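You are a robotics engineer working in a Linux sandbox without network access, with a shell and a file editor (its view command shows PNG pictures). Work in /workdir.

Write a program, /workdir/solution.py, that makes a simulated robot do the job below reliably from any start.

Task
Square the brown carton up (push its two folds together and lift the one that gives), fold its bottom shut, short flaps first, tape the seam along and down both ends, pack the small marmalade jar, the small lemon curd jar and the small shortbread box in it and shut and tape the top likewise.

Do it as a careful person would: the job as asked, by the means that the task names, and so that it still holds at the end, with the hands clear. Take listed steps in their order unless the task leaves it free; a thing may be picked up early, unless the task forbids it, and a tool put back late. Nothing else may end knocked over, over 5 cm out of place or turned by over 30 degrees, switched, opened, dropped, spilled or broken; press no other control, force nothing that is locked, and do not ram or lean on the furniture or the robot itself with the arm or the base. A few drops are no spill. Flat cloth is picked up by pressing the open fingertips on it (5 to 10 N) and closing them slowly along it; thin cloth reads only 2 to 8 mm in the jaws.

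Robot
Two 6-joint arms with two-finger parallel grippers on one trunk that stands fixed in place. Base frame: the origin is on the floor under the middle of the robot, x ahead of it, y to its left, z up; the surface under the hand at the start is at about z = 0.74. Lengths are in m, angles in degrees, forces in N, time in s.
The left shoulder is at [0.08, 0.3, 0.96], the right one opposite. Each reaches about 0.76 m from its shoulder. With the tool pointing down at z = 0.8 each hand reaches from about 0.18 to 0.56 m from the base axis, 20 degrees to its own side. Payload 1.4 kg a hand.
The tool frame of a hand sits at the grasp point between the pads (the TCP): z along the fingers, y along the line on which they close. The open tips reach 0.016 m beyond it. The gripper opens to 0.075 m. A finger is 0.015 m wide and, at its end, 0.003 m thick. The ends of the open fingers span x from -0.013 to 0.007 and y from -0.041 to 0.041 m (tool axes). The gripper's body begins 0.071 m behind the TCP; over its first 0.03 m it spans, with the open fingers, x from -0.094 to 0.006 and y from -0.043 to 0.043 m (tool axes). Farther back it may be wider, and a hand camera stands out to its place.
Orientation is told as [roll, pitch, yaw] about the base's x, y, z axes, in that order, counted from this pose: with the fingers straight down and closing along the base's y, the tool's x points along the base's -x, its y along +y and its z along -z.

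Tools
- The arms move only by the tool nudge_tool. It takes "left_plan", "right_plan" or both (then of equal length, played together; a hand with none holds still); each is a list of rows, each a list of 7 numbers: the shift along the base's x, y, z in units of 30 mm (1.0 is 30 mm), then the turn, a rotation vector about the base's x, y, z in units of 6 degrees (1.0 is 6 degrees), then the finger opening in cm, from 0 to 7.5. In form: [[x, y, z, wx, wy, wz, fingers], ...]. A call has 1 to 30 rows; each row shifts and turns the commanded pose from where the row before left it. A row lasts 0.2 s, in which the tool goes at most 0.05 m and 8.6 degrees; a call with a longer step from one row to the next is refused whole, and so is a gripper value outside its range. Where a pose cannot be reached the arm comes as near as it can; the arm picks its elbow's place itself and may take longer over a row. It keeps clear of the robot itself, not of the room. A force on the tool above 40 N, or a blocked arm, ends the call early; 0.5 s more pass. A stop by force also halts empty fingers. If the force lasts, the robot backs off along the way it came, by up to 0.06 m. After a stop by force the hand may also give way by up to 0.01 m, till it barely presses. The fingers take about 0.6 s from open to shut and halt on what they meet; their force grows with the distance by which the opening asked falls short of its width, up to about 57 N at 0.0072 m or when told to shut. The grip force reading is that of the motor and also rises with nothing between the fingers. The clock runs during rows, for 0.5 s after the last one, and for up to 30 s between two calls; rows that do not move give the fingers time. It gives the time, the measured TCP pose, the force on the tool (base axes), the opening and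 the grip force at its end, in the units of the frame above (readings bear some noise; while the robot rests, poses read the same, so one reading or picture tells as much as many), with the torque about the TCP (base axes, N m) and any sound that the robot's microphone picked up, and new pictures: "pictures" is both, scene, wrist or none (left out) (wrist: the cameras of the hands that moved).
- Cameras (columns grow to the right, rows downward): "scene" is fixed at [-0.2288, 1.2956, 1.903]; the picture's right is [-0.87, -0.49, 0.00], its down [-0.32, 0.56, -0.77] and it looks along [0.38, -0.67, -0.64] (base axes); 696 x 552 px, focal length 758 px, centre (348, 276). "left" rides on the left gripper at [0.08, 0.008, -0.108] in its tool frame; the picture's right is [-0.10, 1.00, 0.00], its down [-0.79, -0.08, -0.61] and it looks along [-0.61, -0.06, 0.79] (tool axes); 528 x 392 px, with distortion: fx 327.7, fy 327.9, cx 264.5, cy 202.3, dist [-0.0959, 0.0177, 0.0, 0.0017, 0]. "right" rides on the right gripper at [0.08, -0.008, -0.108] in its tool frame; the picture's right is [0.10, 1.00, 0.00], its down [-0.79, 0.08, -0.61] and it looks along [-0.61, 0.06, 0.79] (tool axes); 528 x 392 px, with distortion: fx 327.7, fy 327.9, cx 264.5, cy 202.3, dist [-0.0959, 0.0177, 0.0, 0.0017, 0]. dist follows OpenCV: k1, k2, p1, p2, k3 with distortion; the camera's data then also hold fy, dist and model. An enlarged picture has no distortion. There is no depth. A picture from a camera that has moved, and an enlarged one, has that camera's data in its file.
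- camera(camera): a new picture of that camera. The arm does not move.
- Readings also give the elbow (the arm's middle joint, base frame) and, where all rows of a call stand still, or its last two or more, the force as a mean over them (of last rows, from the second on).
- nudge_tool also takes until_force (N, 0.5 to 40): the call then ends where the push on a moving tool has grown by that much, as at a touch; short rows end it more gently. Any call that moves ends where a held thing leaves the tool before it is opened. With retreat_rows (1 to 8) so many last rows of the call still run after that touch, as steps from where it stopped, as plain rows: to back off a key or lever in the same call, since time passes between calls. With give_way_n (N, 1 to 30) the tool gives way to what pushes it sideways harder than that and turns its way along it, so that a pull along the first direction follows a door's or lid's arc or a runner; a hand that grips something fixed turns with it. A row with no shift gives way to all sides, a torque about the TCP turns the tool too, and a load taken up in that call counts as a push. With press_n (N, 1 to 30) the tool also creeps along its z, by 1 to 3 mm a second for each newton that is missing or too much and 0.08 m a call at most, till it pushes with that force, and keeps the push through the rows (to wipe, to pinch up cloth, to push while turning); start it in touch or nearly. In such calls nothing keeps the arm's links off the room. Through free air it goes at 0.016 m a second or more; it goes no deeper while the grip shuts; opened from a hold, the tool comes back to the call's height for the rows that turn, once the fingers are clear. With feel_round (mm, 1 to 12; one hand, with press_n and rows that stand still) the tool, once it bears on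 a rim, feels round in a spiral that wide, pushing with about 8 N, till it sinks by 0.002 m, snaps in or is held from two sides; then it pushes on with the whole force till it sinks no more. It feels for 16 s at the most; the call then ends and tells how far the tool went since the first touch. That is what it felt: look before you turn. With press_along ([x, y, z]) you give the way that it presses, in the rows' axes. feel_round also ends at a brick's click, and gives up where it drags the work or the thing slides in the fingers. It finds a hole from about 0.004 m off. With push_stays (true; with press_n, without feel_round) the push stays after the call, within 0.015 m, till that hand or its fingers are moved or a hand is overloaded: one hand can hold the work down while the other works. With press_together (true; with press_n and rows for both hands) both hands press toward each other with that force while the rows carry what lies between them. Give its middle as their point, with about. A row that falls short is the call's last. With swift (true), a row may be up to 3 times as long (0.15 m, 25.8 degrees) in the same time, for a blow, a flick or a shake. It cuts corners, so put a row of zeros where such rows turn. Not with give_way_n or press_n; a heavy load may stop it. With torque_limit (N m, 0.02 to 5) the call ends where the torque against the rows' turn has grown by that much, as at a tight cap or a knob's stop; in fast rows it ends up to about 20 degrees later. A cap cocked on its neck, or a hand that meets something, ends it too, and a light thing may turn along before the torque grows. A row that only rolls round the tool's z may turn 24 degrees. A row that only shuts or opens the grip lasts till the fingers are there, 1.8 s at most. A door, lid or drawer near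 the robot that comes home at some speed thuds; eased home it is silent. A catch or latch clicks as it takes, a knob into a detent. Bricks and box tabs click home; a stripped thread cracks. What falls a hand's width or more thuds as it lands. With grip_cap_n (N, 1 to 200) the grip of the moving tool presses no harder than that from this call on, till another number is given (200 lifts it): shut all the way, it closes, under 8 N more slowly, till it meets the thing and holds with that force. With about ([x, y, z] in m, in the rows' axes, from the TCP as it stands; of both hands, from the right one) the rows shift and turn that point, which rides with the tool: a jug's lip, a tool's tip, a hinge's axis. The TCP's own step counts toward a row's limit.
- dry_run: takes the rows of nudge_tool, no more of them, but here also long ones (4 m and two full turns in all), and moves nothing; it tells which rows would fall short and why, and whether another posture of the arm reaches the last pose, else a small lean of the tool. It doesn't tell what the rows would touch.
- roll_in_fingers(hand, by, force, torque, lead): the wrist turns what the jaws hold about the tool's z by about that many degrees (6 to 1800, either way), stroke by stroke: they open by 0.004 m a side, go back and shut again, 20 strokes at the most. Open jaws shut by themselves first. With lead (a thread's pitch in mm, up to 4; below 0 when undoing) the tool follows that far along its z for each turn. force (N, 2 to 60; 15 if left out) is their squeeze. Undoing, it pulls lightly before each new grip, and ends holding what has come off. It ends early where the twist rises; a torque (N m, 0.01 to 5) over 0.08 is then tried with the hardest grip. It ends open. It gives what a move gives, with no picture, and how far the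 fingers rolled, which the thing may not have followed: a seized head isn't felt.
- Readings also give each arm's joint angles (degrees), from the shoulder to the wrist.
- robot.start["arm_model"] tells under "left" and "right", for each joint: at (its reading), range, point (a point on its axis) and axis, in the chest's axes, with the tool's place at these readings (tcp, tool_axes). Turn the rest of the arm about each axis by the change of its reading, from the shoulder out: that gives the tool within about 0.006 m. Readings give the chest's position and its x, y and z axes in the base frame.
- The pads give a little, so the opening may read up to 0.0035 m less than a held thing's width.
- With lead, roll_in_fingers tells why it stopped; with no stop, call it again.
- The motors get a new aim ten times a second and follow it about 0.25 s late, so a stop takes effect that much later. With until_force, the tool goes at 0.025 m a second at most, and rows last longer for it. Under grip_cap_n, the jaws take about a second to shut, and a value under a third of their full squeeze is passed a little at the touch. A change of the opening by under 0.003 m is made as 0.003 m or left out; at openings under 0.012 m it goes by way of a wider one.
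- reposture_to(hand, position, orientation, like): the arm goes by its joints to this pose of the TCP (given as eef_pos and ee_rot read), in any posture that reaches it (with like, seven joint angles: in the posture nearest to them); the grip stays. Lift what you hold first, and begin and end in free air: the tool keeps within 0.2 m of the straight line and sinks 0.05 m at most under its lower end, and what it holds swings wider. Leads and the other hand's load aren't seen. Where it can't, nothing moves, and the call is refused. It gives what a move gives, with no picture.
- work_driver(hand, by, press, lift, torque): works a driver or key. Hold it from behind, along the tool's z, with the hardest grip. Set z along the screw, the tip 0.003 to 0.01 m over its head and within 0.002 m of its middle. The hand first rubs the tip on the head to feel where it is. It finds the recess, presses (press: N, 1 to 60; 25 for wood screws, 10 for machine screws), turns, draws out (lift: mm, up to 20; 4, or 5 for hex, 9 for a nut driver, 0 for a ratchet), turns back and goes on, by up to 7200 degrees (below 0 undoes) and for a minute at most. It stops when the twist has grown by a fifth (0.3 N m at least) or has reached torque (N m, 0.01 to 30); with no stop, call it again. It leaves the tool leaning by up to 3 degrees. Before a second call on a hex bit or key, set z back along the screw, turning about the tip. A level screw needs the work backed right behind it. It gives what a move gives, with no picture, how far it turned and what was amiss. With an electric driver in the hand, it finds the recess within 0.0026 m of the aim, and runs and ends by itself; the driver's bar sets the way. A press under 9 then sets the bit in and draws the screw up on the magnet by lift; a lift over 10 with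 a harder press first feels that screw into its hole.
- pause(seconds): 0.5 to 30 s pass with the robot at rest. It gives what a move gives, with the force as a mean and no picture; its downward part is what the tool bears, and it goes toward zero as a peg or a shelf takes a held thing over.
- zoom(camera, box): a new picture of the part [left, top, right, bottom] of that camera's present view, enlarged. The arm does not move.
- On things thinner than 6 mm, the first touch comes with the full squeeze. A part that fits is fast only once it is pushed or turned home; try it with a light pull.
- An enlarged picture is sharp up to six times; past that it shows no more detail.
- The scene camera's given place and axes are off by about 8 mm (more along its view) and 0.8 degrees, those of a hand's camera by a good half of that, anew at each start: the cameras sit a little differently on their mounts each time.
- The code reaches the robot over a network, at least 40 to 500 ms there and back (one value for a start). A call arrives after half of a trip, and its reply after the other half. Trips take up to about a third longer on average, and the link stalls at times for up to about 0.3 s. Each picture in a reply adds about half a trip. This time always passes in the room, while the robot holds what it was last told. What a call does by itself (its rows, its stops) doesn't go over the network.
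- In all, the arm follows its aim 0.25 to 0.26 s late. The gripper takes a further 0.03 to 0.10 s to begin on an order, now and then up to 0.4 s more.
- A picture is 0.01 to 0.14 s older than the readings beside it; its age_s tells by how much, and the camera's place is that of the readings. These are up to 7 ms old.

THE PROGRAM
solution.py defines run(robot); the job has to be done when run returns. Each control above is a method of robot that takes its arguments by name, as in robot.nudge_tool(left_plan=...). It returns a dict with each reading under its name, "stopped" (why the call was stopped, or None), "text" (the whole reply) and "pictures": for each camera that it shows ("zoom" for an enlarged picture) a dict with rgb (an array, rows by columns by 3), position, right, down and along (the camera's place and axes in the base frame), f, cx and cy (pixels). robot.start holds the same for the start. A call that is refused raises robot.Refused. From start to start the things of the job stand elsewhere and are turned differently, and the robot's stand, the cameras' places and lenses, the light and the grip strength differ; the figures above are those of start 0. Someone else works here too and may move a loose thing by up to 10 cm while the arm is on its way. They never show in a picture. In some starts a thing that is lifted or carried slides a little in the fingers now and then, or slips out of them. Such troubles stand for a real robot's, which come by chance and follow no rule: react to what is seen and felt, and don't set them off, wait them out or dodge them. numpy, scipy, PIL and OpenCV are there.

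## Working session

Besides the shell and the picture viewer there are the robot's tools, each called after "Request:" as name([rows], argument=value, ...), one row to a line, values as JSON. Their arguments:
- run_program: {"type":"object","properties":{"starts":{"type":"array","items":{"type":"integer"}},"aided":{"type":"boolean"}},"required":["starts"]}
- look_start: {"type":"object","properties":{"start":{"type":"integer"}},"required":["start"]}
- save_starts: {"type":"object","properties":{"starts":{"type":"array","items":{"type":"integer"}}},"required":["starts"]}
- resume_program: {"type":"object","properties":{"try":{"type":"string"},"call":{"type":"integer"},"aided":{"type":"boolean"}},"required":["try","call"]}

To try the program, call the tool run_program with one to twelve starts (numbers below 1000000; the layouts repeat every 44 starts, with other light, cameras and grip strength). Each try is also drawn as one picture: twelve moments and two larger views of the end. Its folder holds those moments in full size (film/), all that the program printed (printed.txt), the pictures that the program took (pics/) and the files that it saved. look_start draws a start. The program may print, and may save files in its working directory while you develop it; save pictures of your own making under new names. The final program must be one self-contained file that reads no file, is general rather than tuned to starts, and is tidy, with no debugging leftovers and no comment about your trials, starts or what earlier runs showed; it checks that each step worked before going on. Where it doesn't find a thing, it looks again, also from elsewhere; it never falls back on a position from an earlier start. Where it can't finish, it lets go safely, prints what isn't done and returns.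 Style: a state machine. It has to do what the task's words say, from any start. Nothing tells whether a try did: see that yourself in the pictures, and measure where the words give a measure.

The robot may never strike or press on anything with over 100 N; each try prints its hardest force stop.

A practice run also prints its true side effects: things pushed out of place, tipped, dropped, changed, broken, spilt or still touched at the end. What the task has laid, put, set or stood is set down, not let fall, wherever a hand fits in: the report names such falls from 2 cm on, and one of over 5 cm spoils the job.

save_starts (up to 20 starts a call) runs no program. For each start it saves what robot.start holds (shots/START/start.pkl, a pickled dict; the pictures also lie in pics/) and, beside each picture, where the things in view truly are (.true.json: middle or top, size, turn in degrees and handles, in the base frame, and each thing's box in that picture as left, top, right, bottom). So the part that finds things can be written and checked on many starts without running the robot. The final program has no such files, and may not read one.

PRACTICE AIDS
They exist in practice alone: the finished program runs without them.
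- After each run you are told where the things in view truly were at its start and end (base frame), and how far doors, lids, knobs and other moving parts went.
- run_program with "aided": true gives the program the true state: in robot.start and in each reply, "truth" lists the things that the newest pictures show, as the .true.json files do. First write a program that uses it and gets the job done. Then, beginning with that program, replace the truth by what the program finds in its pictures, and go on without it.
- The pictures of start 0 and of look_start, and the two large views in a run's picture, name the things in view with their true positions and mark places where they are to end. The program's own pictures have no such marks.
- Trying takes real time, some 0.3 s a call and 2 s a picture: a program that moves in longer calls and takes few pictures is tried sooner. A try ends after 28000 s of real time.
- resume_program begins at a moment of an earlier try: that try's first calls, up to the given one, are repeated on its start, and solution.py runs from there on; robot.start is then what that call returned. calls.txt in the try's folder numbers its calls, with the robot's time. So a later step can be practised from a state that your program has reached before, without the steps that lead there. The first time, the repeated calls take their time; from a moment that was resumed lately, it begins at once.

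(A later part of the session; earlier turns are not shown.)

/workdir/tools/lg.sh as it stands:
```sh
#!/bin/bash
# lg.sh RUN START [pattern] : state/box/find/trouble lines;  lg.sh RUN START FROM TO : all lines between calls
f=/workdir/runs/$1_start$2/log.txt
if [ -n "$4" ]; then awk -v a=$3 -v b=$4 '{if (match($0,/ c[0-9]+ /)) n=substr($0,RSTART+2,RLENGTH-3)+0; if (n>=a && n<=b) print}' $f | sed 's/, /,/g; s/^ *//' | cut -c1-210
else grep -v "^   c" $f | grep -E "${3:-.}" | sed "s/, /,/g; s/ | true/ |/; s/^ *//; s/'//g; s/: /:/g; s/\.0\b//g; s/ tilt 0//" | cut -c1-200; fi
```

```bash
cd /workdir && tools/lg.sh 083 34 140 175 | cut -c1-330; echo; tools/lg.sh 083 34 205 221 | cut -c1-330
```

```text
c140 t228 travel:562<look:1108 L[0,-2,1] a1 f[3,0,7] w75 R[-7,-3,-2] a1 f[2,-1,0] w75 
BOX c142 exp[360,8][-85,5,90,0,0,0] est[364,7][-85,5,98,0,2,0]  sc[0.93] 8s | true M[365,8,856] yaw -85.0 tilt 90 wall 87.2 {'l': 101.9,'r': -0.0,'f': -1.4,'b': -4.8}
== c142 t228 real495 fold_right
c143 t232 travel:562<fold_right:1663 L[-1,0,1] a0 f[-1,0,3] w50 
c144 t234 fold_right:1664<<module>:74 L[-5,-3,-2] a1 f[1,1,3] w50 
c145 t235 fingers:577<pinch:1578 L[-1,-3,0] a1 f[3,2,4] w2 
c146 t236 fold_right:1669<<module>:74 L[0,-3,-2] a1 f[3,3,10] w2 
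BOX c147 exp[364,1][-85,5,98,0,2,0] est[361,14][-86,2,89,0,2,0]  sc[0.98] 2s | true M[362,9,856] yaw -85.0 tilt 90 wall 87.3 {'l': 89.4,'r': -0.0,'f': -1.4,'b': -1.7}
c148 t239 travel:562<fold_right:1675 R[-3,-3,-5] a2 f[-1,1,4] w0 
c149 t240 settle:573<travel:566 R[1,2,-1] a1 f[5,2,2] w0 
c150 t242 fold_right:1676<<module>:74 R[-3,-4,-7] a2 f[-5,-2,1] w0 
c151 t245 fold_right:1677<<module>:74 L[-3,-3,-1] a2 f[1,2,11] w2 
c152 t247 fold_right:1678<<module>:74 R[-1,3,2] a0 f[2,3,3] w0 
c153 t249 fold_right:1681<<module>:74 L[-2,-4,-1] a1 f[-4,5,9] w2 
c154 t251 travel:562<look:1108 R[2,4,0] a1 f[-1,-4,-6] w75 
BOX c155 exp[385,-50][-70,2,89,88,2,40] est[377,-42][-72,-1,94,91,3,41]  sc[0.98] 7s | true M[380,-42,856] yaw -72.0 tilt 90 wall 88.9 {'l': 89.4,'r': 87.0,'f': -1.3,'b': 43.0}
== c155 t251 real553 fold_long
c156 t255 travel:562<fold_long:1690 R[-2,1,-1] a0 f[0,0,3] w0 
c157 t255 settle:573<travel:566 R[-1,0,-2] a0 f[-7,1,-4] w0 
c158 t259 fold_long:1698<<module>:74 L[9,2,-3] a3 f[-2,0,7] w2 R[-32,-21,-37] a11 f[-4,1,7] w0 
!! TROUBLE fold_long the front flap does not go down ['fold_long:1700']
c159 t266 travel:562<withdraw:1927 R[-3,-1,1] a1 f[-5,4,-4] w0 
c160 t267 unpinch:1584<put_by:1921 L[9,1,1] a2 f[-1,1,2] w2 
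c161 t269 fingers:577<unpinch:1585 L[8,0,3] a2 f[-2,1,1] w60 
c162 t275 travel:562<withdraw:1927 L[4,1,0] a1 f[-7,-3,-4] w60 
== c162 t275 real598 take_stock
c163 t278 travel:562<look:1108 R[-1,-1,1] a1 f[1,-1,-5] w75 L[-1,3,-2] a1 f[1,0,-5] w74 
BOX c165 exp[377,-42][-72,-1,94,91,3,41] est[392,-45][-66,3,32,80,12,22]  sc[0.93] 7s | true M[392,-42,856] yaw -66.0 tilt 90 wall 90.8 {'l': 88.8,'r': 80.3,'f': 8.5,'b': 23.1}
== c165 t278 real605 fold_left
c166 t282 travel:562<hold_back_flap:1603 R[1,3,0] a1 f[-1,2,3] w60 
c167 t283 settle:573<travel:566 R[1,0,1] a1 f[-9,1,-4] w60 
c168 t285 hold_back_flap:1604<fold_left:1618 R[2,0,1] a0 f[1,-2,3] w60 
c169 t286 fingers:577<pinch:1578 R[4,0,0] a1 f[-2,-2,2] w2 
c170 t289 hold_back_flap:1607<fold_left:1618 R[10,-5,-2] a2 f[-7,-6,0] w2 
c171 t290 plant:1592<fold_left:1620 R[2,-6,-2] a2 f[-8,-5,4] w2 
c172 t291 travel:562<look:1108 L[-1,3,1] a1 f[1,-3,6] w74 
BOX c173 exp[370,0][-85,3,32,80,12,0] est[360,-2][-83,3,16,63,13,0]  sc[0.95] 4s | true M[362,7,856] yaw -86.0 tilt 90 wall 87.2 {'l': 88.8,'r': 62.8,'f': 8.5,'b': -2.8}
c174 t294 travel:562<fold_left:1630 L[-4,0,-4] a1 f[0,-2,4] w0 
c175 t295 settle:573<travel:566 L[2,-2,1] a1 f[6,-1,3] w0 

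BOX c205 exp[385,-50][-70,3,97,88,24,40] est[366,-43][-73,2,103,91,12,42]  sc[0.98] 7s | true M[370,-42,857] yaw -73.0 tilt 90 wall 87.2 {'l': 96.2,'r': 88.5,'f': 6.6,'b': 43.3}
== c205 t348 real730 fold_long
c206 t351 travel:562<fold_long:1690 R[-2,-3,-4] a1 f[4,4,2] w0 
c207 t352 settle:573<travel:566 R[2,3,3] a2 f[4,3,3] w0 
c208 t353 settle:573<travel:566 R[0,1,1] a0 f[5,4,2] w0 
c209 t356 fold_long:1698<<module>:74 L[-6,-1,-7] a1 f[0,0,7] w2 R[3,2,-1] a2 f[-1,1,13] w0 
c210 t358 fold_long:1702<<module>:74 L[-3,-1,-5] a1 f[-2,-1,0] w2 
c211 t358 unpinch:1584<fold_long:1703 L[-3,-1,-5] a1 f[-1,-1,-2] w2 
c212 t360 fingers:577<unpinch:1585 L[-4,-1,-4] a2 f[-1,-2,-5] w30 
c213 t361 fold_long:1704<<module>:74 L[-1,-2,-1] a1 f[6,-4,-3] w30 
c214 t364 travel:562<fold_long:1706 L[1,-1,3] a2 f[-6,5,-3] w46 
c215 t365 fold_long:1707<<module>:74 L[-1,2,-4] a1 f[1,2,3] w46 
c216 t366 settle:573<fold_long:1708 L[-1,1,-3] a0 f[-2,2,-6] w46 
c217 t369 fold_long:1713<<module>:74 L[-7,0,-2] a2 f[3,-1,16] w46 R[7,4,0] a3 f[0,1,9] w0 
c218 t371 fold_long:1716<<module>:74 R[2,1,2] a1 f[0,3,-4] w0 
c219 t373 fold_long:1717<<module>:74 L[0,-3,-2] a1 f[-2,2,12] w46 
c220 t375 travel:562<look:1108 R[0,1,4] a2 f[1,-2,-4] w75 
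BOX c221 exp[366,-43][-73,2,103,91,90,90] est[369,-42][-73,3,109,91,90,89]  sc[0.98] 5s | true M[370,-43,856] yaw -73.0 tilt 90 wall 87.5 {'l': 96.2,'r': 90.0,'f': 90.3,'b': 89.9}
== c221 t375 real784 take_gun
```

```bash
cd /workdir && tools/lg.sh 083 34 420 572 | grep -E "BOX|fold_long|TROUBLE|tape:|fold_right:167[5-8]" | cut -c1-250; echo; tools/lg.sh 083 36 384 452 | grep -E "BOX|fold_long:169|TROUBLE|TEXT" | cut -c1-250
```

```text
BOX c424 exp[373,-4][-85,1,89,1,3,0] est[372,3][-85,-3,94,3,3,0]  sc[0.91] 2s | true M[374,-2,787] yaw 95.0 tilt 90 wall 87.4 {'l': 0.0,'r': 92.8,'f': 1.1,'b': -8.7}
c425 t763 travel:562<fold_right:1675 R[-4,3,-2] a1 f[0,2,4] w0 
c427 t767 fold_right:1676<<module>:74 R[-3,-2,-6] a1 f[-5,-3,3] w0 
c428 t770 fold_right:1677<<module>:74 L[-4,-2,0] a2 f[-1,0,11] w2 
c429 t772 fold_right:1678<<module>:74 R[1,3,-1] a1 f[4,5,1] w0 
BOX c432 exp[385,-50][-70,-3,94,88,3,40] est[374,-48][-74,-3,97,89,1,44]  sc[0.97] 8s | true M[377,-48,787] yaw 107.0 tilt 90 wall 87.4 {'l': 83.4,'r': 92.8,'f': -1.4,'b': 43.2}
== c432 t776 real1498 fold_long
c433 t779 travel:562<fold_long:1690 R[-5,-1,-2] a1 f[-2,1,5] w0 
c435 t783 fold_long:1698<<module>:74 L[-5,-2,-2] a1 f[0,-1,8] w2 R[-41,-11,-23] a8 f[-4,-1,13] w0 
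!! TROUBLE fold_long the front flap does not go down ['fold_long:1700']
BOX c444 exp[374,-48][-74,-3,97,89,1,44] est[405,-36][-64,3,89,98,2,23]  sc[0.83] 5s | true M[406,-35,787] yaw 116.0 tilt 90 wall 87.9 {'l': 77.6,'r': 92.4,'f': -0.4,'b': 22.5}
BOX c453 exp[370,0][-85,3,89,98,2,0] est[401,16][-85,-3,93,85,1,1]  sc[0.97] 5s | true M[403,10,788] yaw 96.0 tilt 90 wall 87.2 {'l': 59.0,'r': 92.3,'f': -0.4,'b': -0.2}
c454 t824 travel:562<fold_right:1675 R[-7,-2,-4] a2 f[0,2,4] w0 
c457 t828 fold_right:1676<<module>:74 R[-8,-6,-8] a3 f[-6,-5,3] w0 
c458 t831 fold_right:1677<<module>:74 L[11,6,0] a3 f[2,-2,9] w2 
c459 t833 fold_right:1678<<module>:74 R[-1,-1,-2] a1 f[5,4,0] w0 
BOX c462 exp[385,-50][-70,-3,93,88,1,40] est[384,-38][-73,-3,99,89,2,45]  sc[0.97] 6s | true M[386,-38,787] yaw 108.0 tilt 90 wall 87.2 {'l': 83.5,'r': 92.3,'f': -1.2,'b': 44.2}
== c462 t837 real1619 fold_long
c463 t840 travel:562<fold_long:1690 R[0,0,0] a0 f[-1,1,4] w0 
c464 t844 fold_long:1698<<module>:74 L[0,3,-1] a1 f[1,0,9] w2 R[-41,-11,-24] a9 f[-4,-1,13] w0 
!! TROUBLE fold_long the front flap does not go down ['fold_long:1700']
BOX c471 exp[384,-38][-73,-3,99,89,2,45] est[405,-31][-63,2,90,96,2,24]  sc[0.84] 6s | true M[406,-30,787] yaw 117.0 tilt 90 wall 88.0 {'l': 78.0,'r': 92.3,'f': 0.9,'b': 23.0}
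BOX c480 exp[370,0][-85,2,90,96,2,0] est[406,14][-85,-2,94,100,2,3]  sc[0.96] 5s | true M[407,10,788] yaw 96.0 tilt 90 wall 87.6 {'l': 62.1,'r': 92.3,'f': 0.9,'b': 1.8}
c481 t881 travel:562<fold_right:1675 R[-6,-2,1] a1 f[-1,0,5] w0 
c483 t884 fold_right:1676<<module>:74 R[-7,-4,-10] a2 f[-7,-3,4] w0 
c484 t887 fold_right:1677<<module>:74 L[14,6,1] a4 f[4,-2,8] w2 
c485 t889 fold_right:1678<<module>:74 R[0,0,0] a1 f[6,4,1] w0 
BOX c488 exp[385,-50][-70,-2,94,88,2,40] est[389,-35][-72,-2,100,90,0,46]  sc[0.97] 7s | true M[390,-38,787] yaw 108.0 tilt 90 wall 87.6 {'l': 84.0,'r': 92.2,'f': -1.5,'b': 44.9}
== c488 t893 real1736 fold_long
c489 t897 travel:562<fold_long:1690 R[1,2,2] a1 f[-2,1,4] w0 
c490 t900 fold_long:1698<<module>:74 L[0,3,0] a1 f[1,0,8] w2 R[-43,-13,-25] a10 f[-5,0,13] w0 
!! TROUBLE fold_long the front flap does not go down ['fold_long:1700']
BOX c497 exp[389,-35][-72,-2,100,90,0,46] est[406,-31][-64,2,89,96,10,24]  sc[0.85] 6s | true M[408,-30,787] yaw 116.0 tilt 90 wall 88.6 {'l': 79.5,'r': 92.2,'f': 8.2,'b': 23.4}
BOX c506 exp[370,0][-85,2,89,96,10,0] est[402,14][-85,-2,93,88,9,0]  sc[0.97] 4s | true M[403,9,789] yaw 96.0 tilt 90 wall 88.4 {'l': 78.2,'r': 92.2,'f': 7.0,'b': -0.4}
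c507 t935 travel:562<fold_right:1675 R[-8,-3,-4] a2 f[0,1,4] w0 
c510 t939 fold_right:1676<<module>:74 R[5,-2,22] a3 f[-7,-8,17] w0 
c511 t942 fold_right:1677<<module>:74 L[12,5,1] a3 f[5,-1,8] w2 
c512 t944 fold_right:1678<<module>:74 R[1,2,2] a0 f[4,4,2] w0 
BOX c515 exp[385,-50][-70,-2,93,88,9,40] est[385,-38][-72,-2,99,90,9,44]  sc[0.97] 8s | true M[389,-38,787] yaw 108.0 tilt 90 wall 89.4 {'l': 85.6,'r': 92.2,'f': 5.3,'b': 44.4}
== c515 t948 real1853 fold_long
c516 t951 travel:562<fold_long:1690 R[-3,-2,-4] a2 f[-1,2,4] w0 
c519 t956 fold_long:1698<<module>:74 L[-3,1,0] a1 f[1,1,13] w2 R[-2,-1,-5] a1 f[0,0,12] w0 
c520 t958 fold_long:1702<<module>:74 L[1,1,5] a2 f[-5,4,0] w2 
c521 t958 unpinch:1584<fold_long:1703 L[1,1,6] a1 f[-5,4,-2] w2 
c523 t961 fold_long:1704<<module>:74 L[2,0,-2] a1 f[4,-3,-5] w30 
c524 t966 travel:562<fold_long:1706 L[1,-2,4] a1 f[-5,3,1] w46 
c525 t967 fold_long:1707<<module>:74 L[2,1,1] a0 f[0,2,3] w46 
c526 t970 fold_long:1713<<module>:74 L[-5,4,-4] a1 f[4,0,14] w46 R[3,-1,-4] a2 f[0,0,8] w0 
c527 t972 fold_long:1716<<module>:74 R[4,1,0] a1 f[0,2,-4] w0 
c528 t974 fold_long:1717<<module>:74 L[-3,2,-4] a1 f[-2,2,13] w46 
BOX c530 exp[385,-38][-72,-2,99,90,90,90] est[386,-36][-72,-1,93,18,90,90]  sc[0.98] 7s | true M[389,-38,787] yaw 108.0 tilt 90 wall 89.4 {'l': 90.0,'r': 92.1,'f': 90.3,'b': 90.3}
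c540 t997 tape:1751<<module>:74 R[0,-1,3] a1 f[2,-2,3] w22 
c541 t998 settle:573<tape:1752 R[-1,0,-1] a1 f[1,4,-2] w22 
c542 t1000 tape:1754<<module>:74 R[-1,0,-2] a1 f[-4,-10,-1] w22 L[-1,1,-3] a1 f[-2,5,12] w46  rip 
c543 t1006 tape:1757<<module>:74 R[0,-4,1] a1 f[-4,-8,-5] w22 L[-2,3,-4] a2 f[0,1,14] w46  rip,snap,rip,rip 
c544 t1008 tape:1759<<module>:74 R[1,-2,5] a2 f[1,-2,7] w22 
c545 t1011 tape:1760<<module>:74 R[1,-4,-2] a1 f[-1,-6,6] w22 
c546 t1014 tape:1762<<module>:74 L[4,0,2] a1 f[5,-2,1] w46 
c547 t1017 travel:562<tape:1764 L[-5,-1,1] a1 f[-7,-4,-4] w46 
c549 t1026 tape:1766<<module>:74 R[1,-6,8] a2 f[-1,-12,-2] w22  snap 
c550 t1030 tape:1775<<module>:74 R[3,-5,5] a3 f[6,5,-2] w22 
c552 t1037 set_down:1254<tape:1776 R[8,0,4] a3 f[1,1,2] w22 
c555 t1041 set_down:1256<tape:1776 R[5,3,1] a3 f[0,0,-3] w75 
!! TROUBLE tape the tape has not taken on the carton's top ['tape:1778']
BOX c560 exp[386,-36][-72,-1,93,18,90,90] est[388,-42][-72,0,91,53,54,55]  sc[0.9] 7s | true M[389,-38,787] yaw 108.0 tilt 90 wall 89.4 {'l': 87.2,'r': 92.1,'f': 51.3,'b': 53.2}
!! TROUBLE fold_right the left hand has not got the flap ['fold_right:1665','pinch:1580']
BOX c572 exp[388,-42][-72,0,91,53,54,55] est[404,-67][-77,-1,91,69,52,56]  sc[0.91] 6s | true M[404,-64,787] yaw 102.0 tilt 90 wall 89.4 {'l': 87.2,'r': 92.0,'f': 51.3,'b': 53.1}

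BOX c384 exp[376,-4][-85,-1,90,6,2,4] est[376,-6][-87,-1,92,8,0,5]  sc[0.82] 6s | true M[368,-8,787] yaw 94.0 tilt 90 wall 87.3 {'l': 0.0,'r': 90.7,'f': 0.8,'b': -1.0}
BOX c390 exp[376,-5][-87,-1,92,8,0,0] est[376,-4][-88,-5,97,1,0,0]  sc[0.85] 2s | true M[370,-8,787] yaw 93.0 tilt 90 wall 87.3 {'l': 0.0,'r': 90.7,'f': 0.8,'b': -7.3}
BOX c398 exp[360,-50][-70,-5,97,88,0,40] est[354,-56][-75,-6,104,87,0,46]  sc[0.92] 7s | true M[354,-51,787] yaw 110.0 tilt 90 wall 87.3 {'l': 83.4,'r': 90.6,'f': -0.8,'b': 43.7}
c399 t715 travel:562<fold_long:1690 R[-2,-2,-5] a1 f[0,2,4] w0 
c401 t719 fold_long:1698<<module>:74 L[-5,5,-1] a2 f[0,0,10] w2 R[-45,-18,-31] a10 f[-3,0,9] w0 
!! TROUBLE fold_long the front flap does not go down ['fold_long:1700']
BOX c409 exp[354,-56][-75,-6,104,87,0,46] est[379,-42][-62,2,90,101,2,25]  sc[0.8] 6s | true M[370,-42,787] yaw 118.0 tilt 90 wall 88.0 {'l': 77.6,'r': 90.4,'f': 0.2,'b': 22.5}
BOX c416 exp[360,-50][-70,2,90,88,2,40] est[384,-44][-62,3,98,101,8,27]  sc[0.91] 2s | true M[371,-43,792] yaw 119.0 tilt 87 wall 87.1 {'l': 75.9,'r': 90.4,'f': 0.1,'b': 23.7}
c417 t755 travel:562<fold_long:1690 R[2,-5,-2] a2 f[0,2,4] w0 
TEXT left joints allow a turn about the tool's z of: [20.0,-150.0] | right joints allow a turn about the tool's z of: [180.0,-60.0] | stops so far: 1 | stopped in row 14 (left hand): the arm was blocked; the co
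c420 t760 fold_long:1698<<module>:74 L[0,-1,0] a0 f[1,0,-2] w3 R[0,0,-1] a0 f[-1,0,2] w0 stopped in row 14 (left hand): the arm was blocked; the commanded pose is now the measured one
!! TROUBLE fold_long stopped in row 14 (left hand): the arm was blocked ['fold_long:1698','move:537','send:1971','send:515']
BOX c428 exp[384,-44][-62,3,98,101,8,27] est[383,-34][-61,3,90,102,6,27]  sc[0.8] 6s | true M[374,-33,788] yaw 119.0 tilt 90 wall 88.4 {'l': 79.2,'r': 90.4,'f': 7.2,'b': 23.7}
BOX c436 exp[360,-50][-70,3,90,88,6,40] est[374,-32][-68,-2,97,92,0,50]  sc[0.92] 4s | true M[368,-34,788] yaw 113.0 tilt 90 wall 87.2 {'l': 83.6,'r': 90.3,'f': 1.5,'b': 45.2}
c437 t796 travel:562<fold_long:1690 R[-3,-1,-5] a1 f[0,2,4] w0 
c439 t800 fold_long:1698<<module>:74 L[4,3,0] a2 f[3,-1,9] w3 R[-3,0,-4] a2 f[1,1,14] w0 
BOX c451 exp[374,-32][-68,-2,97,92,90,90] est[374,-34][-69,-2,108,39,93,93]  sc[0.9] 6s | true M[369,-32,787] yaw 112.0 tilt 90 wall 88.9 {'l': 90.0,'r': 90.3,'f': 90.3,'b': 89.7}
```

```bash
cd /workdir && sed -n '1,/^class Job/p' fin/g_job.py; grep -h "fold_long:169[89]" runs/083_*/log.txt | cut -c1-140
```

```text
# ---------------------------------------------------------------- the job

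REST = {h: pose(vec(0.27, 0.40 * SIDE[h], 0.97), leaning(heading(20 * SIDE[h]), 0)) for h in HANDS}
FOLDING_TURN, TAPING_TURN = -85.0, -70.0
LEAST_ROOM, MOST_LEAFLET_SHIFT = 0.505, 0.037
TRIES_PER_STATE, MOST_STRIPS, MOST_STEPS = 5, 4, 130


class Job(Bench):
   c165 t326 fold_long:1698<<module>:74 L[0, 5, -7] a2 f[1, 1, 7] w2 R[2, -1, -4] a1 f[0, 2, 13] w0 
   c395 t811 fold_long:1698<<module>:74 L[-4, -2, -6] a1 f[1, 0, 7] w2 R[-5, -2, -6] a2 f[-1, 2, 11] w0 
   c158 t259 fold_long:1698<<module>:74 L[9, 2, -3] a3 f[-2, 0, 7] w2 R[-32, -21, -37] a11 f[-4, 1, 7] w0 
   c209 t356 fold_long:1698<<module>:74 L[-6, -1, -7] a1 f[0, 0, 7] w2 R[3, 2, -1] a2 f[-1, 1, 13] w0 
   c435 t783 fold_long:1698<<module>:74 L[-5, -2, -2] a1 f[0, -1, 8] w2 R[-41, -11, -23] a8 f[-4, -1, 13] w0 
   c464 t844 fold_long:1698<<module>:74 L[0, 3, -1] a1 f[1, 0, 9] w2 R[-41, -11, -24] a9 f[-4, -1, 13] w0 
   c490 t900 fold_long:1698<<module>:74 L[0, 3, 0] a1 f[1, 0, 8] w2 R[-43, -13, -25] a10 f[-5, 0, 13] w0 
   c519 t956 fold_long:1698<<module>:74 L[-3, 1, 0] a1 f[1, 1, 13] w2 R[-2, -1, -5] a1 f[0, 0, 12] w0 
   c592 t1113 fold_long:1698<<module>:74 L[-6, 1, -6] a1 f[2, 1, 7] w3 R[-1, -2, -4] a2 f[0, 2, 14] w0 
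   c177 t286 fold_long:1698<<module>:74 L[-7, 2, -10] a3 f[4, -2, 3] w3 R[1, 2, -3] a1 f[0, 1, 13] w0 
   c401 t719 fold_long:1698<<module>:74 L[-5, 5, -1] a2 f[0, 0, 10] w2 R[-45, -18, -31] a10 f[-3, 0, 9] w0 
   c420 t760 fold_long:1698<<module>:74 L[0, -1, 0] a0 f[1, 0, -2] w3 R[0, 0, -1] a0 f[-1, 0, 2] w0 stopped in row 14 (left hand): the arm w
!! TROUBLE fold_long stopped in row 14 (left hand): the arm was blocked ['fold_long:1698', 'move:537', 'send:1971', 'send:515']
   c439 t800 fold_long:1698<<module>:74 L[4, 3, 0] a2 f[3, -1, 9] w3 R[-3, 0, -4] a2 f[1, 1, 14] w0 
   c222 t391 fold_long:1698<<module>:74 L[-1, -2, -3] a0 f[2, 0, 8] w2 R[1, 1, -3] a2 f[0, 0, 14] w0 
   c452 t865 fold_long:1698<<module>:74 L[-6, 2, -3] a1 f[-1, 1, 9] w2 R[-6, 5, -4] a3 f[-2, 2, 11] w0 
```

```bash
cd /workdir && grep -E "^==|TROUBLE" runs/077_start14/log.txt | awk '{printf "%s; ", $0} END {print ""}' | sed 's/== //g' | cut -c1-1800; tools/lg.sh 077 14 325 345 | grep BOX | cut -c1-220; for r in runs/07[89]* runs/08[012]*; do echo $r; grep -E "^==|TROUBLE" $r/log.txt | awk '{printf "%s; ", $0} END {print ""}' | cut -c1-400; done; sed -n '1,75p' fin/e_box.py
```

```text
c0 t0 real0 survey; c31 t45 real90 make_room; c41 t60 real115 make_room; c53 t78 real138 make_room; c65 t93 real160 make_room; c75 t110 real187 push_leaflet; c83 t124 real205 drag_flat; !! TROUBLE drag_flat a row fell short ['drag_flat:1484', 'travel:549', 'move:524', 'send:1957']; c124 t178 real281 drag_flat; !! TROUBLE drag_flat a row fell short ['drag_flat:1484', 'travel:549', 'move:524', 'send:1957']; c164 t229 real350 drag_flat; c209 t285 real423 square_up; c232 t320 real474 stand_up; c243 t339 real498 fold_left; !! TROUBLE fold_left the left flap has not folded ['fold_left:1624']; c256 t363 real532 take_stock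; c259 t366 real537 fold_left; c275 t391 real575 crease_left; c286 t408 real596 fold_right; c302 t432 real632 fold_long; !! TROUBLE fold_long the back flap does not go down ['fold_long:1701']; c315 t464 real672 take_stock; c321 t469 real684 fold_right; c338 t498 real728 fold_long; !! TROUBLE fold_long the long flaps are not both down ['fold_long:1707']; c357 t536 real787 take_stock; c360 t539 real792 fold_right; c375 t565 real833 fold_long; c389 t588 real870 take_gun; c398 t606 real898 tape; c417 t653 real980 take_stock; c420 t658 real987 steer; c428 t671 real1004 steer; c436 t684 real1023 steer; c444 t695 real1039 steer; c452 t707 real1056 take_gun; !! TROUBLE take_gun stopped in row 1 (right hand): the held thing left the tool ['take_gun:1717', 'move:524', 'send:1957', 'send:502']; c464 t726 real1076 find_slipped; c466 t728 real1079 take_stock; c469 t730 real1083 take_gun; c481 t752 real1119 tape; c501 t800 real1199 inspect_seam; c504 t804 real1207 steer; c512 t816 real1221 roll_over; c522 t833 real1242 stand_up; c536 t857 real1275 pack; c555 t890 real1314 pack; c574 t918 real1351 pack; c593 t946 real1390 fold_left; c610 t973 real1432 crease_left; !! TROUBLE
BOX c329 exp[370,0][-85,-2,94,85,56,0] est[360,7][-84,1,28,81,40,0]  sc[0.92] 4s | true M[362,0,868] yaw -84.0 tilt 101 wall 88.0 {'l': 94.0,'r': 85.3,'f': 51.3,'b': 13.9}
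BOX c338 exp[371,-50][-70,1,28,88,40,40] est[373,-51][-70,1,39,91,57,46]  sc[0.97] 5s | true M[360,-56,856] yaw -71.0 tilt 90 wall 87.2 {'l': 94.0,'r': 88.5,'f': 53.0,'b': 43.1}
runs/078_start29

runs/079_start29

runs/080_start14

runs/081_start14
== c338 t498 real1 fold_long; !! TROUBLE fold_long stopped in row 4 (left hand): the arm was blocked (hand on something outside) ['fold_long:1717', '_move:2047', 'move:537', 'send:1971']; == c379 t536 real112 take_stock; == end 112; 
runs/082_start14
== c338 t498 real1 fold_long; == c353 t522 real54 take_gun; == c361 t538 real98 tape; == c381 t587 real227 take_stock; == c384 t592 real237 steer; == end 237; 


# ---------------------------------------------------------------- the squared carton

LONG, SHORT, FLAP = 0.102, 0.072, 0.071
TALL, LOW = 0.162, 0.0945
INWARD = {"left": EX, "right": -EX, "front": EY, "back": -EY}


class Box:
    """The squared carton. Its frame has x along the seam, z out of the end being worked on, and its origin between that end's hinges.

    It is TALL while it stands on its unfolded top flaps and LOW once its bottom is shut. Lying, it has its back wall uppermost.
    """

    def __init__(self, place, depth, lying, skew=0.0):
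        self.place, self.depth, self.lying, self.skew = vec(*place), depth, lying, skew
        self.flaps = dict.fromkeys(INWARD, 0.0)
        self.taped, self.strips, self.sealed = {"left": False, "right": False}, 0, False

    def numbers(self):
        return vec(*self.place, self.skew, *self.flaps.values())

    def take(self, numbers):
        self.place, self.skew, self.flaps = numbers[:3], numbers[3], dict(zip(INWARD, np.maximum(numbers[4:], 0)))

    def swap_ends(self):
        """Count the left end as the right one, and the front as the back."""
        self.take(self.numbers()[[0, 1, 2, 3, 5, 4, 7, 6]] + 180 * np.eye(8)[2])
        self.taped = dict(zip(("right", "left"), (self.taped["left"], self.taped["right"])))

    def frame(self, place=None, skew=None):
        ground, skew = on_table(*(self.place if place is None else place)), self.skew if skew is None else skew
        return ground @ (pose(EZ * (0.002 + SHORT * cos(skew)), rot(EX, 90)) if self.lying else pose(EZ * self.depth))

    def back_frame(self):
        """The frame that it would have if it were pushed square with its back wall held."""
        return self.frame() @ pose(SHORT * vec(sin(self.skew), cos(self.skew) - 1, 0))

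    def middle(self):
        return apply(self.frame(), EZ * (0.03 - self.depth / 2))

    def shape(self, numbers):
        """The outer faces of each wall and its flap, and the floor unless one can see through."""
        T, length, width = self.frame(numbers[:3], numbers[3]), EX * (LONG + 0.002), heading(90 - numbers[3]) * (SHORT + 0.002)
        faces = []
        for middle, half, sunk, angle in zip((-length, length, -width, width), (-width, width, length, -length), (0.004, 0.004, 0, 0), np.maximum(numbers[4:], 0)):
            hinge = np.array([middle - half, middle + half]) - EZ * sunk
            flap = FLAP * (unit(vec(-half[1], half[0], 0)) * sin(angle) + EZ * cos(angle))
            faces += [np.vstack([hinge, hinge - EZ * (self.depth - sunk)]), np.vstack([hinge, hinge + flap])]
        floor = [np.vstack([faces[0][2:], faces[2][2:]])] * (self.depth == LOW or not self.lying)
        return [(apply(T, face), "card") for face in faces + floor]

    def blocks(self):
        half = vec(LONG + 0.002 + SHORT * abs(sin(self.skew)), SHORT + 0.002, 0)
        blocks = [block(self.frame(), -half - EZ * self.depth, half)]
        for (a, b, c, _), _ in self.shape(self.numbers())[1::2]:
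            blocks.append(block(pose(a, aim(c - a, b - a)), (0, -0.003, 0), (norm(b - a), 0.003, FLAP)))
        return blocks

    def bare_length(self, views):
        """How much of the seam has, in all these pictures, the same colour as the card beside it."""
        along, contrasts = np.arange(-0.088, 0.089, 0.008), []
        points = apply(self.frame(), [[(x, y, 0.002) for x in along] for y in (-0.012, -0.008, 0.008, 0.012, -0.044, -0.038, 0.038, 0.044)])
        for view in views:
            light = np.log(view.sample(cv2.blur(view.rgb, (3, 3)), points) + 4)
            contrasts.append(norm(np.median(light[:4], 0) - light[4:].mean(0), axis=1))
        return 0.008 * (np.max(contrasts, 0) < 0.06).sum()

    def match(self, views):
        """Bring its place, skew and flaps into line with the pictures. Gives the score and the share that fits."""
        numbers, _ = fit(views, self.shape, self.numbers(), (0.025, 0.025, 10, 0, 0, 0, 0, 0))
        if self.strips:
            numbers[4:] = 90
        elif not self.lying:
```

```bash
cd /workdir && sed -n '/^def flap_point\|^def pushing/,/^def taping/p' fin/e_box.py | head -90; grep -n "^def " fin/e_box.py; grep -h "BOX" runs/08[23]_*/log.txt runs/07[147]_*/log.txt | grep -E "exp\[[0-9]+, -[0-9]+\]\[-70, -?[0-9]+, [0-9]+, 88, -?[0-9]+, 40\]" | sed 's/.*est/est/' | cut -c1-190
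```

```text
def pushing(side, angle):
    """The direction in which a flap, folded by this angle, is pushed further."""
    return INWARD[side] * cos(angle) - EZ * sin(angle)


def on_flap(side, along, radius, angle, gap):
    """A point on a folded flap: so far along its hinge, so far from it, and so far off its outer face."""
    hinge = -INWARD[side] * vec(LONG, SHORT, 0) - EZ * 0.004 * abs(INWARD[side][0])
    return hinge + along + radius * pushing(side, angle - 90) - gap * pushing(side, angle)


def pinching(along, radius, slant, angle):
    """The pinch on the back flap, folded by this angle, for the hand on whose side the place `along` lies."""
    return pose(on_flap("back", EX * along, radius, angle, 0), rot(EX, angle) @ leaning(-np.sign(along) * EX, slant))


def on_short_flap(hand, angle, force=0.0, gap=0.0, along=0.0):
    """Shut fingertips on the short flap on this hand's side, so far from its middle toward the back wall."""
    s, early = SIDE[hand], np.interp(angle, (55, 105), (1, 0))
    along = EY * (along - 0.005 * (1 - early))
    R = rot(EX, 5 + 5 * early) @ leaning(s * heading(s * (12 + 8 * early)), np.interp(angle, (0, 90, 138), (52, 46, 31)))
    return tip(on_flap(hand, along, 0.058, angle, 0.006 + gap), R), force * pushing(hand, angle)


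def creasing(angle, force=0.0, aside=0 * EZ):
    """One fingertip on the left flap and the other outside the left wall, so that the flap can be squeezed right round."""
    p = on_flap("left", -0.04 * EY, np.interp(angle, (110, 150), (0.048, 0.044)), angle, 0.003)
    opening = p[0] + LONG + np.interp(angle, (105, 135, 165), (0.021, 0.009, 0.002))
    return tip(p - EX * opening / 2 + aside, leaning(EY, 3)), -EZ * force, round(opening * 100, 2)


def on_front_flap(angle, force=0.0, gap=0.0):
    return tip(on_flap("front", 0.01 * EX, np.interp(angle, (30, 90), (0.054, 0.043)), angle, 0.006 + gap), leaning(heading(150), 50)), force * pushing("front", angle)


def across_seam(angle, roll=0.0, slant=52.0, gap=0.0):
    """One fingertip on the back flap; with that flap down, the other lies on the front flap."""
    R = rot(EX, roll) @ leaning(EX, slant)
    return tip(on_flap("back", -0.062 * EX, 0.05, angle, 0.0035 + gap) - R[:, 1] * 0.0245, R)


def round_corner(hand, bearing, diagonal, height, gap, cramp):
    """Open fingertips on both sides of an upright corner, about the carton's foot, with the left hand at this bearing."""
    s = SIDE[hand]
    own, mirror = 90 + s * (bearing - 90), vec(1, s, 1)
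    swing = np.interp(own, (43, 65, 90, 137), (30, 12, 0, -20 - 8 * cramp))
    p = heading(own + s * diagonal) * 0.1277 + heading(own) * gap - heading(own - swing) * 0.03
    return tip(p * mirror + EZ * height, leaning(-heading(own + swing) * mirror, np.interp(own, (90, 137), (41, 41 - 5 * cramp))))


def on_end_corner(hand, angle, gap, back, cramp):
    """Open fingertips on both sides of a front corner of the tall carton, about its foot, when it has rolled away by this angle."""
    inward = SIDE[hand] * EX
    p = inward * (0.0204 - LONG - 0.002 - gap) + EY * (0.014 - SHORT - back) + EZ * 0.035
    bearing = np.interp(angle, (0, 45), (43 - 6 * cramp, 43))
    T = tip(p, leaning(sin(bearing) * EY + cos(bearing) * inward, np.interp(angle, (0, 90), (50 - 4 * cramp, 100))))
    return shifted(turned(T, 0 * EZ, EX, -angle), EZ * (0.082 * cos(angle) + 0.074 * sin(angle) + 0.005 * sin(2 * angle)))


ROLLER = vec(0.1415, -0.0505, 0.029)
CARRYING_GRIPS = [pose(vec(-0.08, -0.016, 0.029), leaning(EX, pitch)) for pitch in (0, 12, 24)]
TAPING_GRIP = pose(vec(-0.045, -0.016, 0.029), leaning(-EX, 0))


def taping(run, height, slant, ahead=0.0, down=0.0):
87:def pushing(side, angle):
92:def on_flap(side, along, radius, angle, gap):
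98:def pinching(along, radius, slant, angle):
103:def on_short_flap(hand, angle, force=0.0, gap=0.0, along=0.0):
111:def creasing(angle, force=0.0, aside=0 * EZ):
118:def on_front_flap(angle, force=0.0, gap=0.0):
122:def across_seam(angle, roll=0.0, slant=52.0, gap=0.0):
128:def round_corner(hand, bearing, diagonal, height, gap, cramp):
137:def on_end_corner(hand, angle, gap, back, cramp):
151:def taping(run, height, slant, ahead=0.0, down=0.0):
158:def item_grip(thing, pitch):
162:def packing_way(thing, packed_jars):
est[368, -42][-70, -2, 101, 90, 2, 45]  sc[0.93] 8s | true M[369, -40, 857] yaw -71.0 tilt 90 wall 89.4 {'l': 93.4, 'r': 86.7, 'f': -1.4, 'b': 44.0}
est[371, -45][-72, -2, 98, 90, 0, 48]  sc[0.94] 9s | true M[374, -45, 787] yaw 108.0 tilt 90 wall 88.0 {'l': 84.4, 'r': 95.8, 'f': -1.5, 'b': 45.1}
est[377, -42][-72, -1, 94, 91, 3, 41]  sc[0.98] 7s | true M[380, -42, 856] yaw -72.0 tilt 90 wall 88.9 {'l': 89.4, 'r': 87.0, 'f': -1.3, 'b': 43.0}
est[366, -43][-73, 2, 103, 91, 12, 42]  sc[0.98] 7s | true M[370, -42, 857] yaw -73.0 tilt 90 wall 87.2 {'l': 96.2, 'r': 88.5, 'f': 6.6, 'b': 43.3}
est[374, -48][-74, -3, 97, 89, 1, 44]  sc[0.97] 8s | true M[377, -48, 787] yaw 107.0 tilt 90 wall 87.4 {'l': 83.4, 'r': 92.8, 'f': -1.4, 'b': 43.2}
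est[384, -38][-73, -3, 99, 89, 2, 45]  sc[0.97] 6s | true M[386, -38, 787] yaw 108.0 tilt 90 wall 87.2 {'l': 83.5, 'r': 92.3, 'f': -1.2, 'b': 44.2}
est[389, -35][-72, -2, 100, 90, 0, 46]  sc[0.97] 7s | true M[390, -38, 787] yaw 108.0 tilt 90 wall 87.6 {'l': 84.0, 'r': 92.2, 'f': -1.5, 'b': 44.9}
est[385, -38][-72, -2, 99, 90, 9, 44]  sc[0.97] 8s | true M[389, -38, 787] yaw 108.0 tilt 90 wall 89.4 {'l': 85.6, 'r': 92.2, 'f': 5.3, 'b': 44.4}
est[377, -43][-73, -1, 93, 91, 53, 45]  sc[0.98] 8s | true M[379, -44, 787] yaw 107.0 tilt 90 wall 89.4 {'l': 87.0, 'r': 91.9, 'f': 48.7, 'b': 43.5}
est[340, -59][-73, -2, 94, 90, 1, 43]  sc[0.95] 6s | true M[338, -52, 857] yaw -71.0 tilt 90 wall 87.3 {'l': 92.3, 'r': 88.4, 'f': -1.3, 'b': 41.9}
est[354, -56][-75, -6, 104, 87, 0, 46]  sc[0.92] 7s | true M[354, -51, 787] yaw 110.0 tilt 90 wall 87.3 {'l': 83.4, 'r': 90.6, 'f': -0.8, 'b': 43.7}
est[384, -44][-62, 3, 98, 101, 8, 27]  sc[0.91] 2s | true M[371, -43, 792] yaw 119.0 tilt 87 wall 87.1 {'l': 75.9, 'r': 90.4, 'f': 0.1, 'b': 23.7}
est[374, -32][-68, -2, 97, 92, 0, 50]  sc[0.92] 4s | true M[368, -34, 788] yaw 113.0 tilt 90 wall 87.2 {'l': 83.6, 'r': 90.3, 'f': 1.5, 'b': 45.2}
est[381, -46][-71, 0, 102, 91, 5, 45]  sc[0.96] 7s | true M[382, -45, 856] yaw -71.0 tilt 90 wall 87.3 {'l': 92.5, 'r': 88.5, 'f': -0.8, 'b': 44.6}
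est[375, -45][-74, -5, 109, 89, 0, 46]  sc[0.94] 7s | true M[376, -48, 787] yaw 107.0 tilt 90 wall 87.6 {'l': 83.9, 'r': 96.1, 'f': -1.4, 'b': 44.7}
est[380, -44][-72, -1, 103, 92, 3, 44]  sc[0.97] 7s | true M[381, -48, 856] yaw -70.0 tilt 90 wall 89.0 {'l': 94.7, 'r': 87.0, 'f': 0.1, 'b': 43.7}
est[382, -47][-71, 0, 101, 92, 0, 47]  sc[0.97] 7s | true M[380, -47, 857] yaw -72.0 tilt 90 wall 88.7 {'l': 91.2, 'r': 87.4, 'f': -1.4, 'b': 44.3}
est[374, -44][-71, -1, 102, 91, 3, 45]  sc[0.98] 7s | true M[378, -46, 857] yaw -71.0 tilt 90 wall 87.2 {'l': 94.2, 'r': 88.5, 'f': -1.4, 'b': 44.8}
est[380, -46][-72, -1, 102, 90, 3, 45]  sc[0.97] 5s | true M[384, -44, 857] yaw -70.0 tilt 90 wall 88.1 {'l': 93.4, 'r': 88.0, 'f': -1.4, 'b': 44.8}
est[378, -52][-73, -3, 96, 91, 0, 46]  sc[0.95] 5s | true M[380, -52, 787] yaw 108.0 tilt 90 wall 88.8 {'l': 84.9, 'r': 91.0, 'f': -1.2, 'b': 43.6}
est[369, -39][-74, 0, 98, 91, 4, 41]  sc[0.98] 6s | true M[374, -42, 856] yaw -72.0 tilt 90 wall 88.2 {'l': 91.3, 'r': 87.8, 'f': -1.4, 'b': 43.1}
est[383, -44][-70, 2, 114, 91, 8, 43]  sc[0.97] 5s | true M[390, -44, 857] yaw -69.0 tilt 90 wall 87.4 {'l': 92.0, 'r': 88.4, 'f': 1.4, 'b': 44.5}
est[389, -38][-71, -2, 95, 91, 11, 44]  sc[0.97] 6s | true M[394, -40, 858] yaw -70.0 tilt 90 wall 92.2 {'l': 91.6, 'r': 84.1, 'f': 3.7, 'b': 46.0}
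est[371, -41][-74, 0, 102, 91, 4, 44]  sc[0.97] 8s | true M[378, -44, 787] yaw 108.0 tilt 90 wall 91.1 {'l': 87.3, 'r': 93.0, 'f': 0.6, 'b': 44.3}
est[371, -44][-65, 3, 94, 112, 3, 48]  sc[0.94] 4s | true M[353, -48, 856] yaw -72.0 tilt 90 wall 89.2 {'l': 94.1, 'r': 86.7, 'f': -1.4, 'b': 42.7}
est[373, -51][-70, 1, 39, 91, 57, 46]  sc[0.97] 5s | true M[360, -56, 856] yaw -71.0 tilt 90 wall 87.2 {'l': 94.0, 'r': 88.5, 'f': 53.0, 'b': 43.1}
est[378, -35][-71, 0, 42, 92, 56, 47]  sc[0.97] 5s | true M[368, -40, 857] yaw -70.0 tilt 90 wall 87.2 {'l': 93.9, 'r': 88.5, 'f': 52.6, 'b': 45.0}
est[368, -52][-72, -1, 99, 90, 0, 44]  sc[0.95] 5s | true M[366, -52, 857] yaw -71.0 tilt 90 wall 88.5 {'l': 90.6, 'r': 87.4, 'f': -1.4, 'b': 41.9}
est[377, -54][-74, -4, 106, 90, 0, 47]  sc[0.92] 7s | true M[378, -53, 787] yaw 109.0 tilt 90 wall 88.6 {'l': 84.8, 'r': 91.6, 'f': -1.4, 'b': 43.9}
est[372, -45][-72, -1, 97, 90, 3, 41]  sc[0.98] 5s | true M[376, -44, 856] yaw -72.0 tilt 90 wall 89.2 {'l': 91.7, 'r': 86.8, 'f': -1.4, 'b': 42.9}
est[349, -52][-72, -2, 93, 91, 0, 45]  sc[0.96] 6s | true M[344, -46, 857] yaw -70.0 tilt 90 wall 87.2 {'l': 92.1, 'r': 88.5, 'f': -1.4, 'b': 43.5}
```

```bash
cd /workdir && sed -n '/^class Job/,/    def survey/p' fin/g_job.py; sed -n '/^class Arm/,/^class /p' fin/b_motion.py | head -120
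```

```text
class Job(Bench):
    """A state machine. Each state does one step and checks it; `next_state` picks the following one from what is then known."""

    def __init__(self, robot):
        super().__init__(robot)
        self.setbacks = collections.Counter()
        self.spot = self.gun_home = self.leaflet_home = self.pinch_frame = None
        self.unsure, self.slipped = False, []

    def run(self):
        for _ in range(MOST_STEPS):
            state = self.next_state()
            if state is None:
                break
            try:
                state()
                self.setbacks[state.__name__] = 0
            except (Trouble, self.robot.Refused) as trouble:
                print(f"{state.__name__}: {trouble}")
                self.setbacks[state.__name__] += 1
                self.let_go(["right"] if state == self.take_gun else HANDS)
                if self.setbacks[state.__name__] >= TRIES_PER_STATE:
                    break
        self.let_go()
        print("Not done: " + "; ".join(self.undone()) if self.undone() else "Done.")

    def next_state(self):
        box = self.box
        if self.spot is None:
            return self.survey
        if self.slipped:
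            return self.find_slipped
        if self.unsure:
            return self.take_stock
        if box is None:
            if any(map(self.in_the_way, self.items)) or not self.gun_is_ready():
                return self.make_room
            if self.spot < LEAST_ROOM and self.leaflet_shift() < MOST_LEAFLET_SHIFT - 0.009:
                return self.push_leaflet
            return self.square_up if self.near(self.flat_place(), self.squaring_place(), 0.025, 7) else self.drag_flat
        if box.lying:
            return self.stand_up
        if box.depth == LOW and len(self.packed) < len(self.items):
            return self.pack if self.near(box.place, self.folding_place(), 0.04, 15) else self.bring_back
        if box.sealed:
            if box.depth == LOW:
                return None if self.gun_is_home() else self.return_gun
            return self.roll_over if self.near(box.place, self.steering_goal(), 0.025, 11) else self.steer
        if all(box.taped.values()):
            return self.inspect_seam
        if self.holding["right"] is self.gun:
            return self.tape
        if self.holding["left"] == "seam":
            return self.take_gun
        if min(box.flaps["front"], box.flaps["back"]) > 75:
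            return self.take_gun if self.near(box.place, self.steering_goal(), 0.025, 10) else self.steer
        if box.flaps["left"] < 35:
            return self.fold_left
        if box.flaps["left"] < 75 and max(box.flaps["front"], box.flaps["back"]) < 20:
            return self.crease_left
        return self.fold_long if self.holding["left"] == "flap" else self.fold_right

    def undone(self):
        box = self.box
        bottom, taped = box is not None and box.depth == LOW, box is not None and box.sealed
        steps = [("square the carton up", box is not None), ("shut and tape the bottom", bottom or taped)]
        steps += [(f"pack the {thing.name}", thing in self.packed) for thing in self.items]
        steps += [("shut and tape the top", bottom and taped), ("put the tape gun back", self.gun_is_home())]
        return [step for step, done in steps if not done]

    # Where the work is done. All of it moves nearer where the leaflet stands close.

    def near(self, place, goal, distance, angle):
        return norm(place[:2] - goal[:2]) < distance and abs(wrap(place[2] - goal[2])) < angle

    def flat_place(self):
        return vec(*self.flat.pose[:2, 3], azimuth(self.flat.pose[:3, 0]))

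    def squaring_place(self):
        return vec(min(0.415, self.spot - 0.135), 0.0, -90)

    def folding_place(self):
        return vec(min(0.37, self.spot - 0.11), 0.0, FOLDING_TURN)

    def taping_place(self):
        return vec(min(0.385, self.spot - 0.118), -0.05, TAPING_TURN)

    def steering_goal(self):
        return vec(min(0.38, self.spot - 0.11), 0.0, -92) if self.box.sealed else self.taping_place()

    def work_zone(self):
        """The part of the table that the carton and the hands need."""
        x = self.folding_place()[0]
        blocks = [block(on_table(x, 0), (-0.3, -0.26, -0.1), (0.18, 0.31, 0.3))]
        if self.box is None:
            now, goal = self.flat_place(), self.squaring_place()
            for share in np.linspace(0, 1, 9):
                blocks.append(block(on_table(*(now + share * wrap(goal - now))), (-0.2, -0.14, -0.1), (0.2, 0.14, 0.3)))
        return blocks

    def in_the_way(self, thing):
        return (distance_to(self.work_zone(), apply(thing.pose, thing.balls[:, :3])) - thing.balls[:, 3]).min() < 0

    def gun_is_home(self):
        return self.gun_home is None or (apart(self.gun.pose, self.gun_home)[0] < 0.035 and apart(self.gun.pose, self.gun_home)[1] < 20)

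    # Getting ready

    def survey(self):
class Arm:
    """One arm: where it is wanted, what it was told, and how far each joint must be led against its friction and give."""

    def __init__(self, hand, start):
        self.hand = hand
        self.grip = min(7.5, round(start[hand + "_gripper_width"] * 100, 1))
        self.bias, self.lag, self.way = np.zeros(6), JOINT_LAG.copy(), np.zeros(6)
        self.offset, self.mount_error, self.tint = np.zeros(6), np.eye(4), vec(-0.03, -0.1)
        self.mount = inv(read_pose(start, hand)) @ camera_pose(start["pictures"][hand])
        self.told = read_pose(start, hand)
        self.carry()
        self.forget(start)

    def carry(self, balls=(), weight=0.0, centre=0 * EZ, working_point=TIP * EZ):
        """Note what the hand holds, in the tool frame; with nothing given, it is empty."""
        self.held, self.load, self.load_point, self.push_point = balls, weight, centre, working_point

    def forget(self, reply):
        """Start afresh from where the arm stands."""
        self.goal = self.place(reply)
        self.q = self.joints(self.goal)
        self.way, self.trim, self.run, self.push = np.zeros((4, 6))

    def joints(self, T):
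        q = solve_arm(self.hand, T)
        if q is None:
            raise Trouble(f"the {self.hand} hand cannot reach {np.round(T[:3, 3], 3)}")
        return q

    def slack(self, q):
        """How far weight and play put the links from what the motors read."""
        return JOINT_FLEX * weight_torque(self.hand, q) - JOINT_PLAY * self.way

    def place(self, reply):
        """Where the tool truly is at these readings."""
        q = self.joints(read_pose(reply, self.hand))
        return tool_pose(self.hand, q + self.offset + self.slack(q))

    def balls(self, q=None):
        return arm_balls(self.hand, self.q if q is None else q, self.grip / 100, self.held)

    def order(self):
        R, weight = self.goal[:3, :3], self.load * EZ
        wrench = self.push + np.r_[weight, np.cross(R @ self.push_point, self.push[:3]) + np.cross(R @ self.load_point, weight)]
        give = np.degrees(jacobian(self.hand, self.q).T @ wrench / JOINT_STIFFNESS)
        q = self.q - self.offset - self.slack(self.q) + self.bias + self.way * self.lag + self.trim + give
        return tool_pose(self.hand, np.clip(q, JOINT_RANGE[:, 0] + 0.5, JOINT_RANGE[:, 1] - 0.5))

    def head_for(self, T, push):
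        """The order that brings the arm one step on, to T, pushing there with the given force."""
        q = self.joints(T)
        step = q - self.q
        self.run = np.where(self.run * step >= 0, self.run + step, step)
        flips = (np.abs(self.run) > 0.15) & (np.sign(self.run) != self.way)
        self.way = np.where(flips, np.sign(self.run), self.way)
        self.trim[flips] = 0
        self.q, self.goal, self.push = q, T, push
        return self.order()

    def learn(self, T):
        """Take in how a move through free air ended."""
        short = np.clip(self.q - self.joints(T), -2, 2)
        went = np.abs(self.run) > 2.0
        self.bias += np.where(went, 0.35 * short, 0)
        self.lag = np.clip(self.lag + np.where(went, 0.25 * short * self.way, 0), 0.5 * JOINT_LAG, 1.8 * JOINT_LAG)

    def correct(self, T):
        """The order that takes up what is left between T and the goal."""
        short = np.clip(self.q - self.joints(T), -4, 4)
        off = np.abs(short) > 0.12
        back = off & (np.sign(short) != self.way)
        self.way = np.where(back, np.sign(short), self.way)
        afresh = back | (WRIST_CREEP > 0) & (self.trim == 0)
        self.trim = np.where(afresh, -WRIST_CREEP * self.way * self.lag, self.trim + 0.8 * off * short)
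        self.run = np.where(back, 0, self.run)
        return self.order()


def between_balls(a, b):
    """For each of the balls a, its gap to the nearest of the balls b."""
    return (norm(a[0][..., None, :] - b[0][..., None, :, :], axis=-1) - b[1]).min(-1) - a[1]


def room_around(balls, blocks, other=None):
    """For each ball, its gap to the table, the trunk, the blocks and the other arm's balls."""
    centres, radii = balls
    gaps = np.minimum(distance_to(TRUNK + blocks, centres), centres[..., 2] - TABLE) - radii
    return gaps if other is None else np.minimum(gaps, between_balls(balls, other) - 0.012)


def rows_between(hand, a, b):
    """Joint angles on the straight way from a to b, a row's travel apart."""
    T = tool_pose(hand, np.linspace(a, b, 7))
    n = max(1, math.ceil(6 * max(max(d / 0.04, turn / 7.6) for d, turn in map(apart, T, T[1:]))))
    return np.linspace(a, b, n + 1)[1:]


def route(arm, end, blocks, other):
    """Joint angles, row by row, that take the arm to `end` clear of the blocks and the other arm."""
    hand, ends = arm.hand, np.array([arm.q, end])
    at_ends = arm.balls(ends)
    room_at_ends = room_around(at_ends, blocks, other)
    nodes = list(ends)
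    for T in tool_pose(hand, ends):
        back, aside = -T[:3, 2], EY * SIDE[hand]
        for shift in (EZ * 0.04, EZ * 0.09, EZ * 0.16, back * 0.05, back * 0.08 + EZ * 0.06, aside * 0.06, aside * 0.1 + EZ * 0.06):
            U = eased(hand, shifted(T, shift))
            nodes += [solve_arm(hand, U)] if joint_margin(hand, U) > 2 else []
    dice = np.random.default_rng(0)
    spread = ends[0] + dice.random((40, 1)) * (end - ends[0]) + dice.normal(vec(-5, -8, -8, 0, 0, 0), vec(15, 12, 15, 20, 15, 25), (40, 6))
    nodes = np.vstack([nodes, np.clip(spread, JOINT_RANGE[:, 0] + vec(9, 9, 28, 6, 25, 6), JOINT_RANGE[:, 1] - vec(9, 9, 9, 6, 25, 6))])

    def clear(q, margin):
        balls = arm.balls(q)
        moved = norm(balls[0][:, None] - at_ends[0], axis=-1)
        needed = np.minimum(margin, (room_at_ends + moved * margin * 8 - 0.003).min(1))
        return (room_around(balls, blocks, other) >= needed).all(1)

    for margin in (CLEARANCE, CLEARANCE / 3):
        usable = clear(nodes, margin)
```

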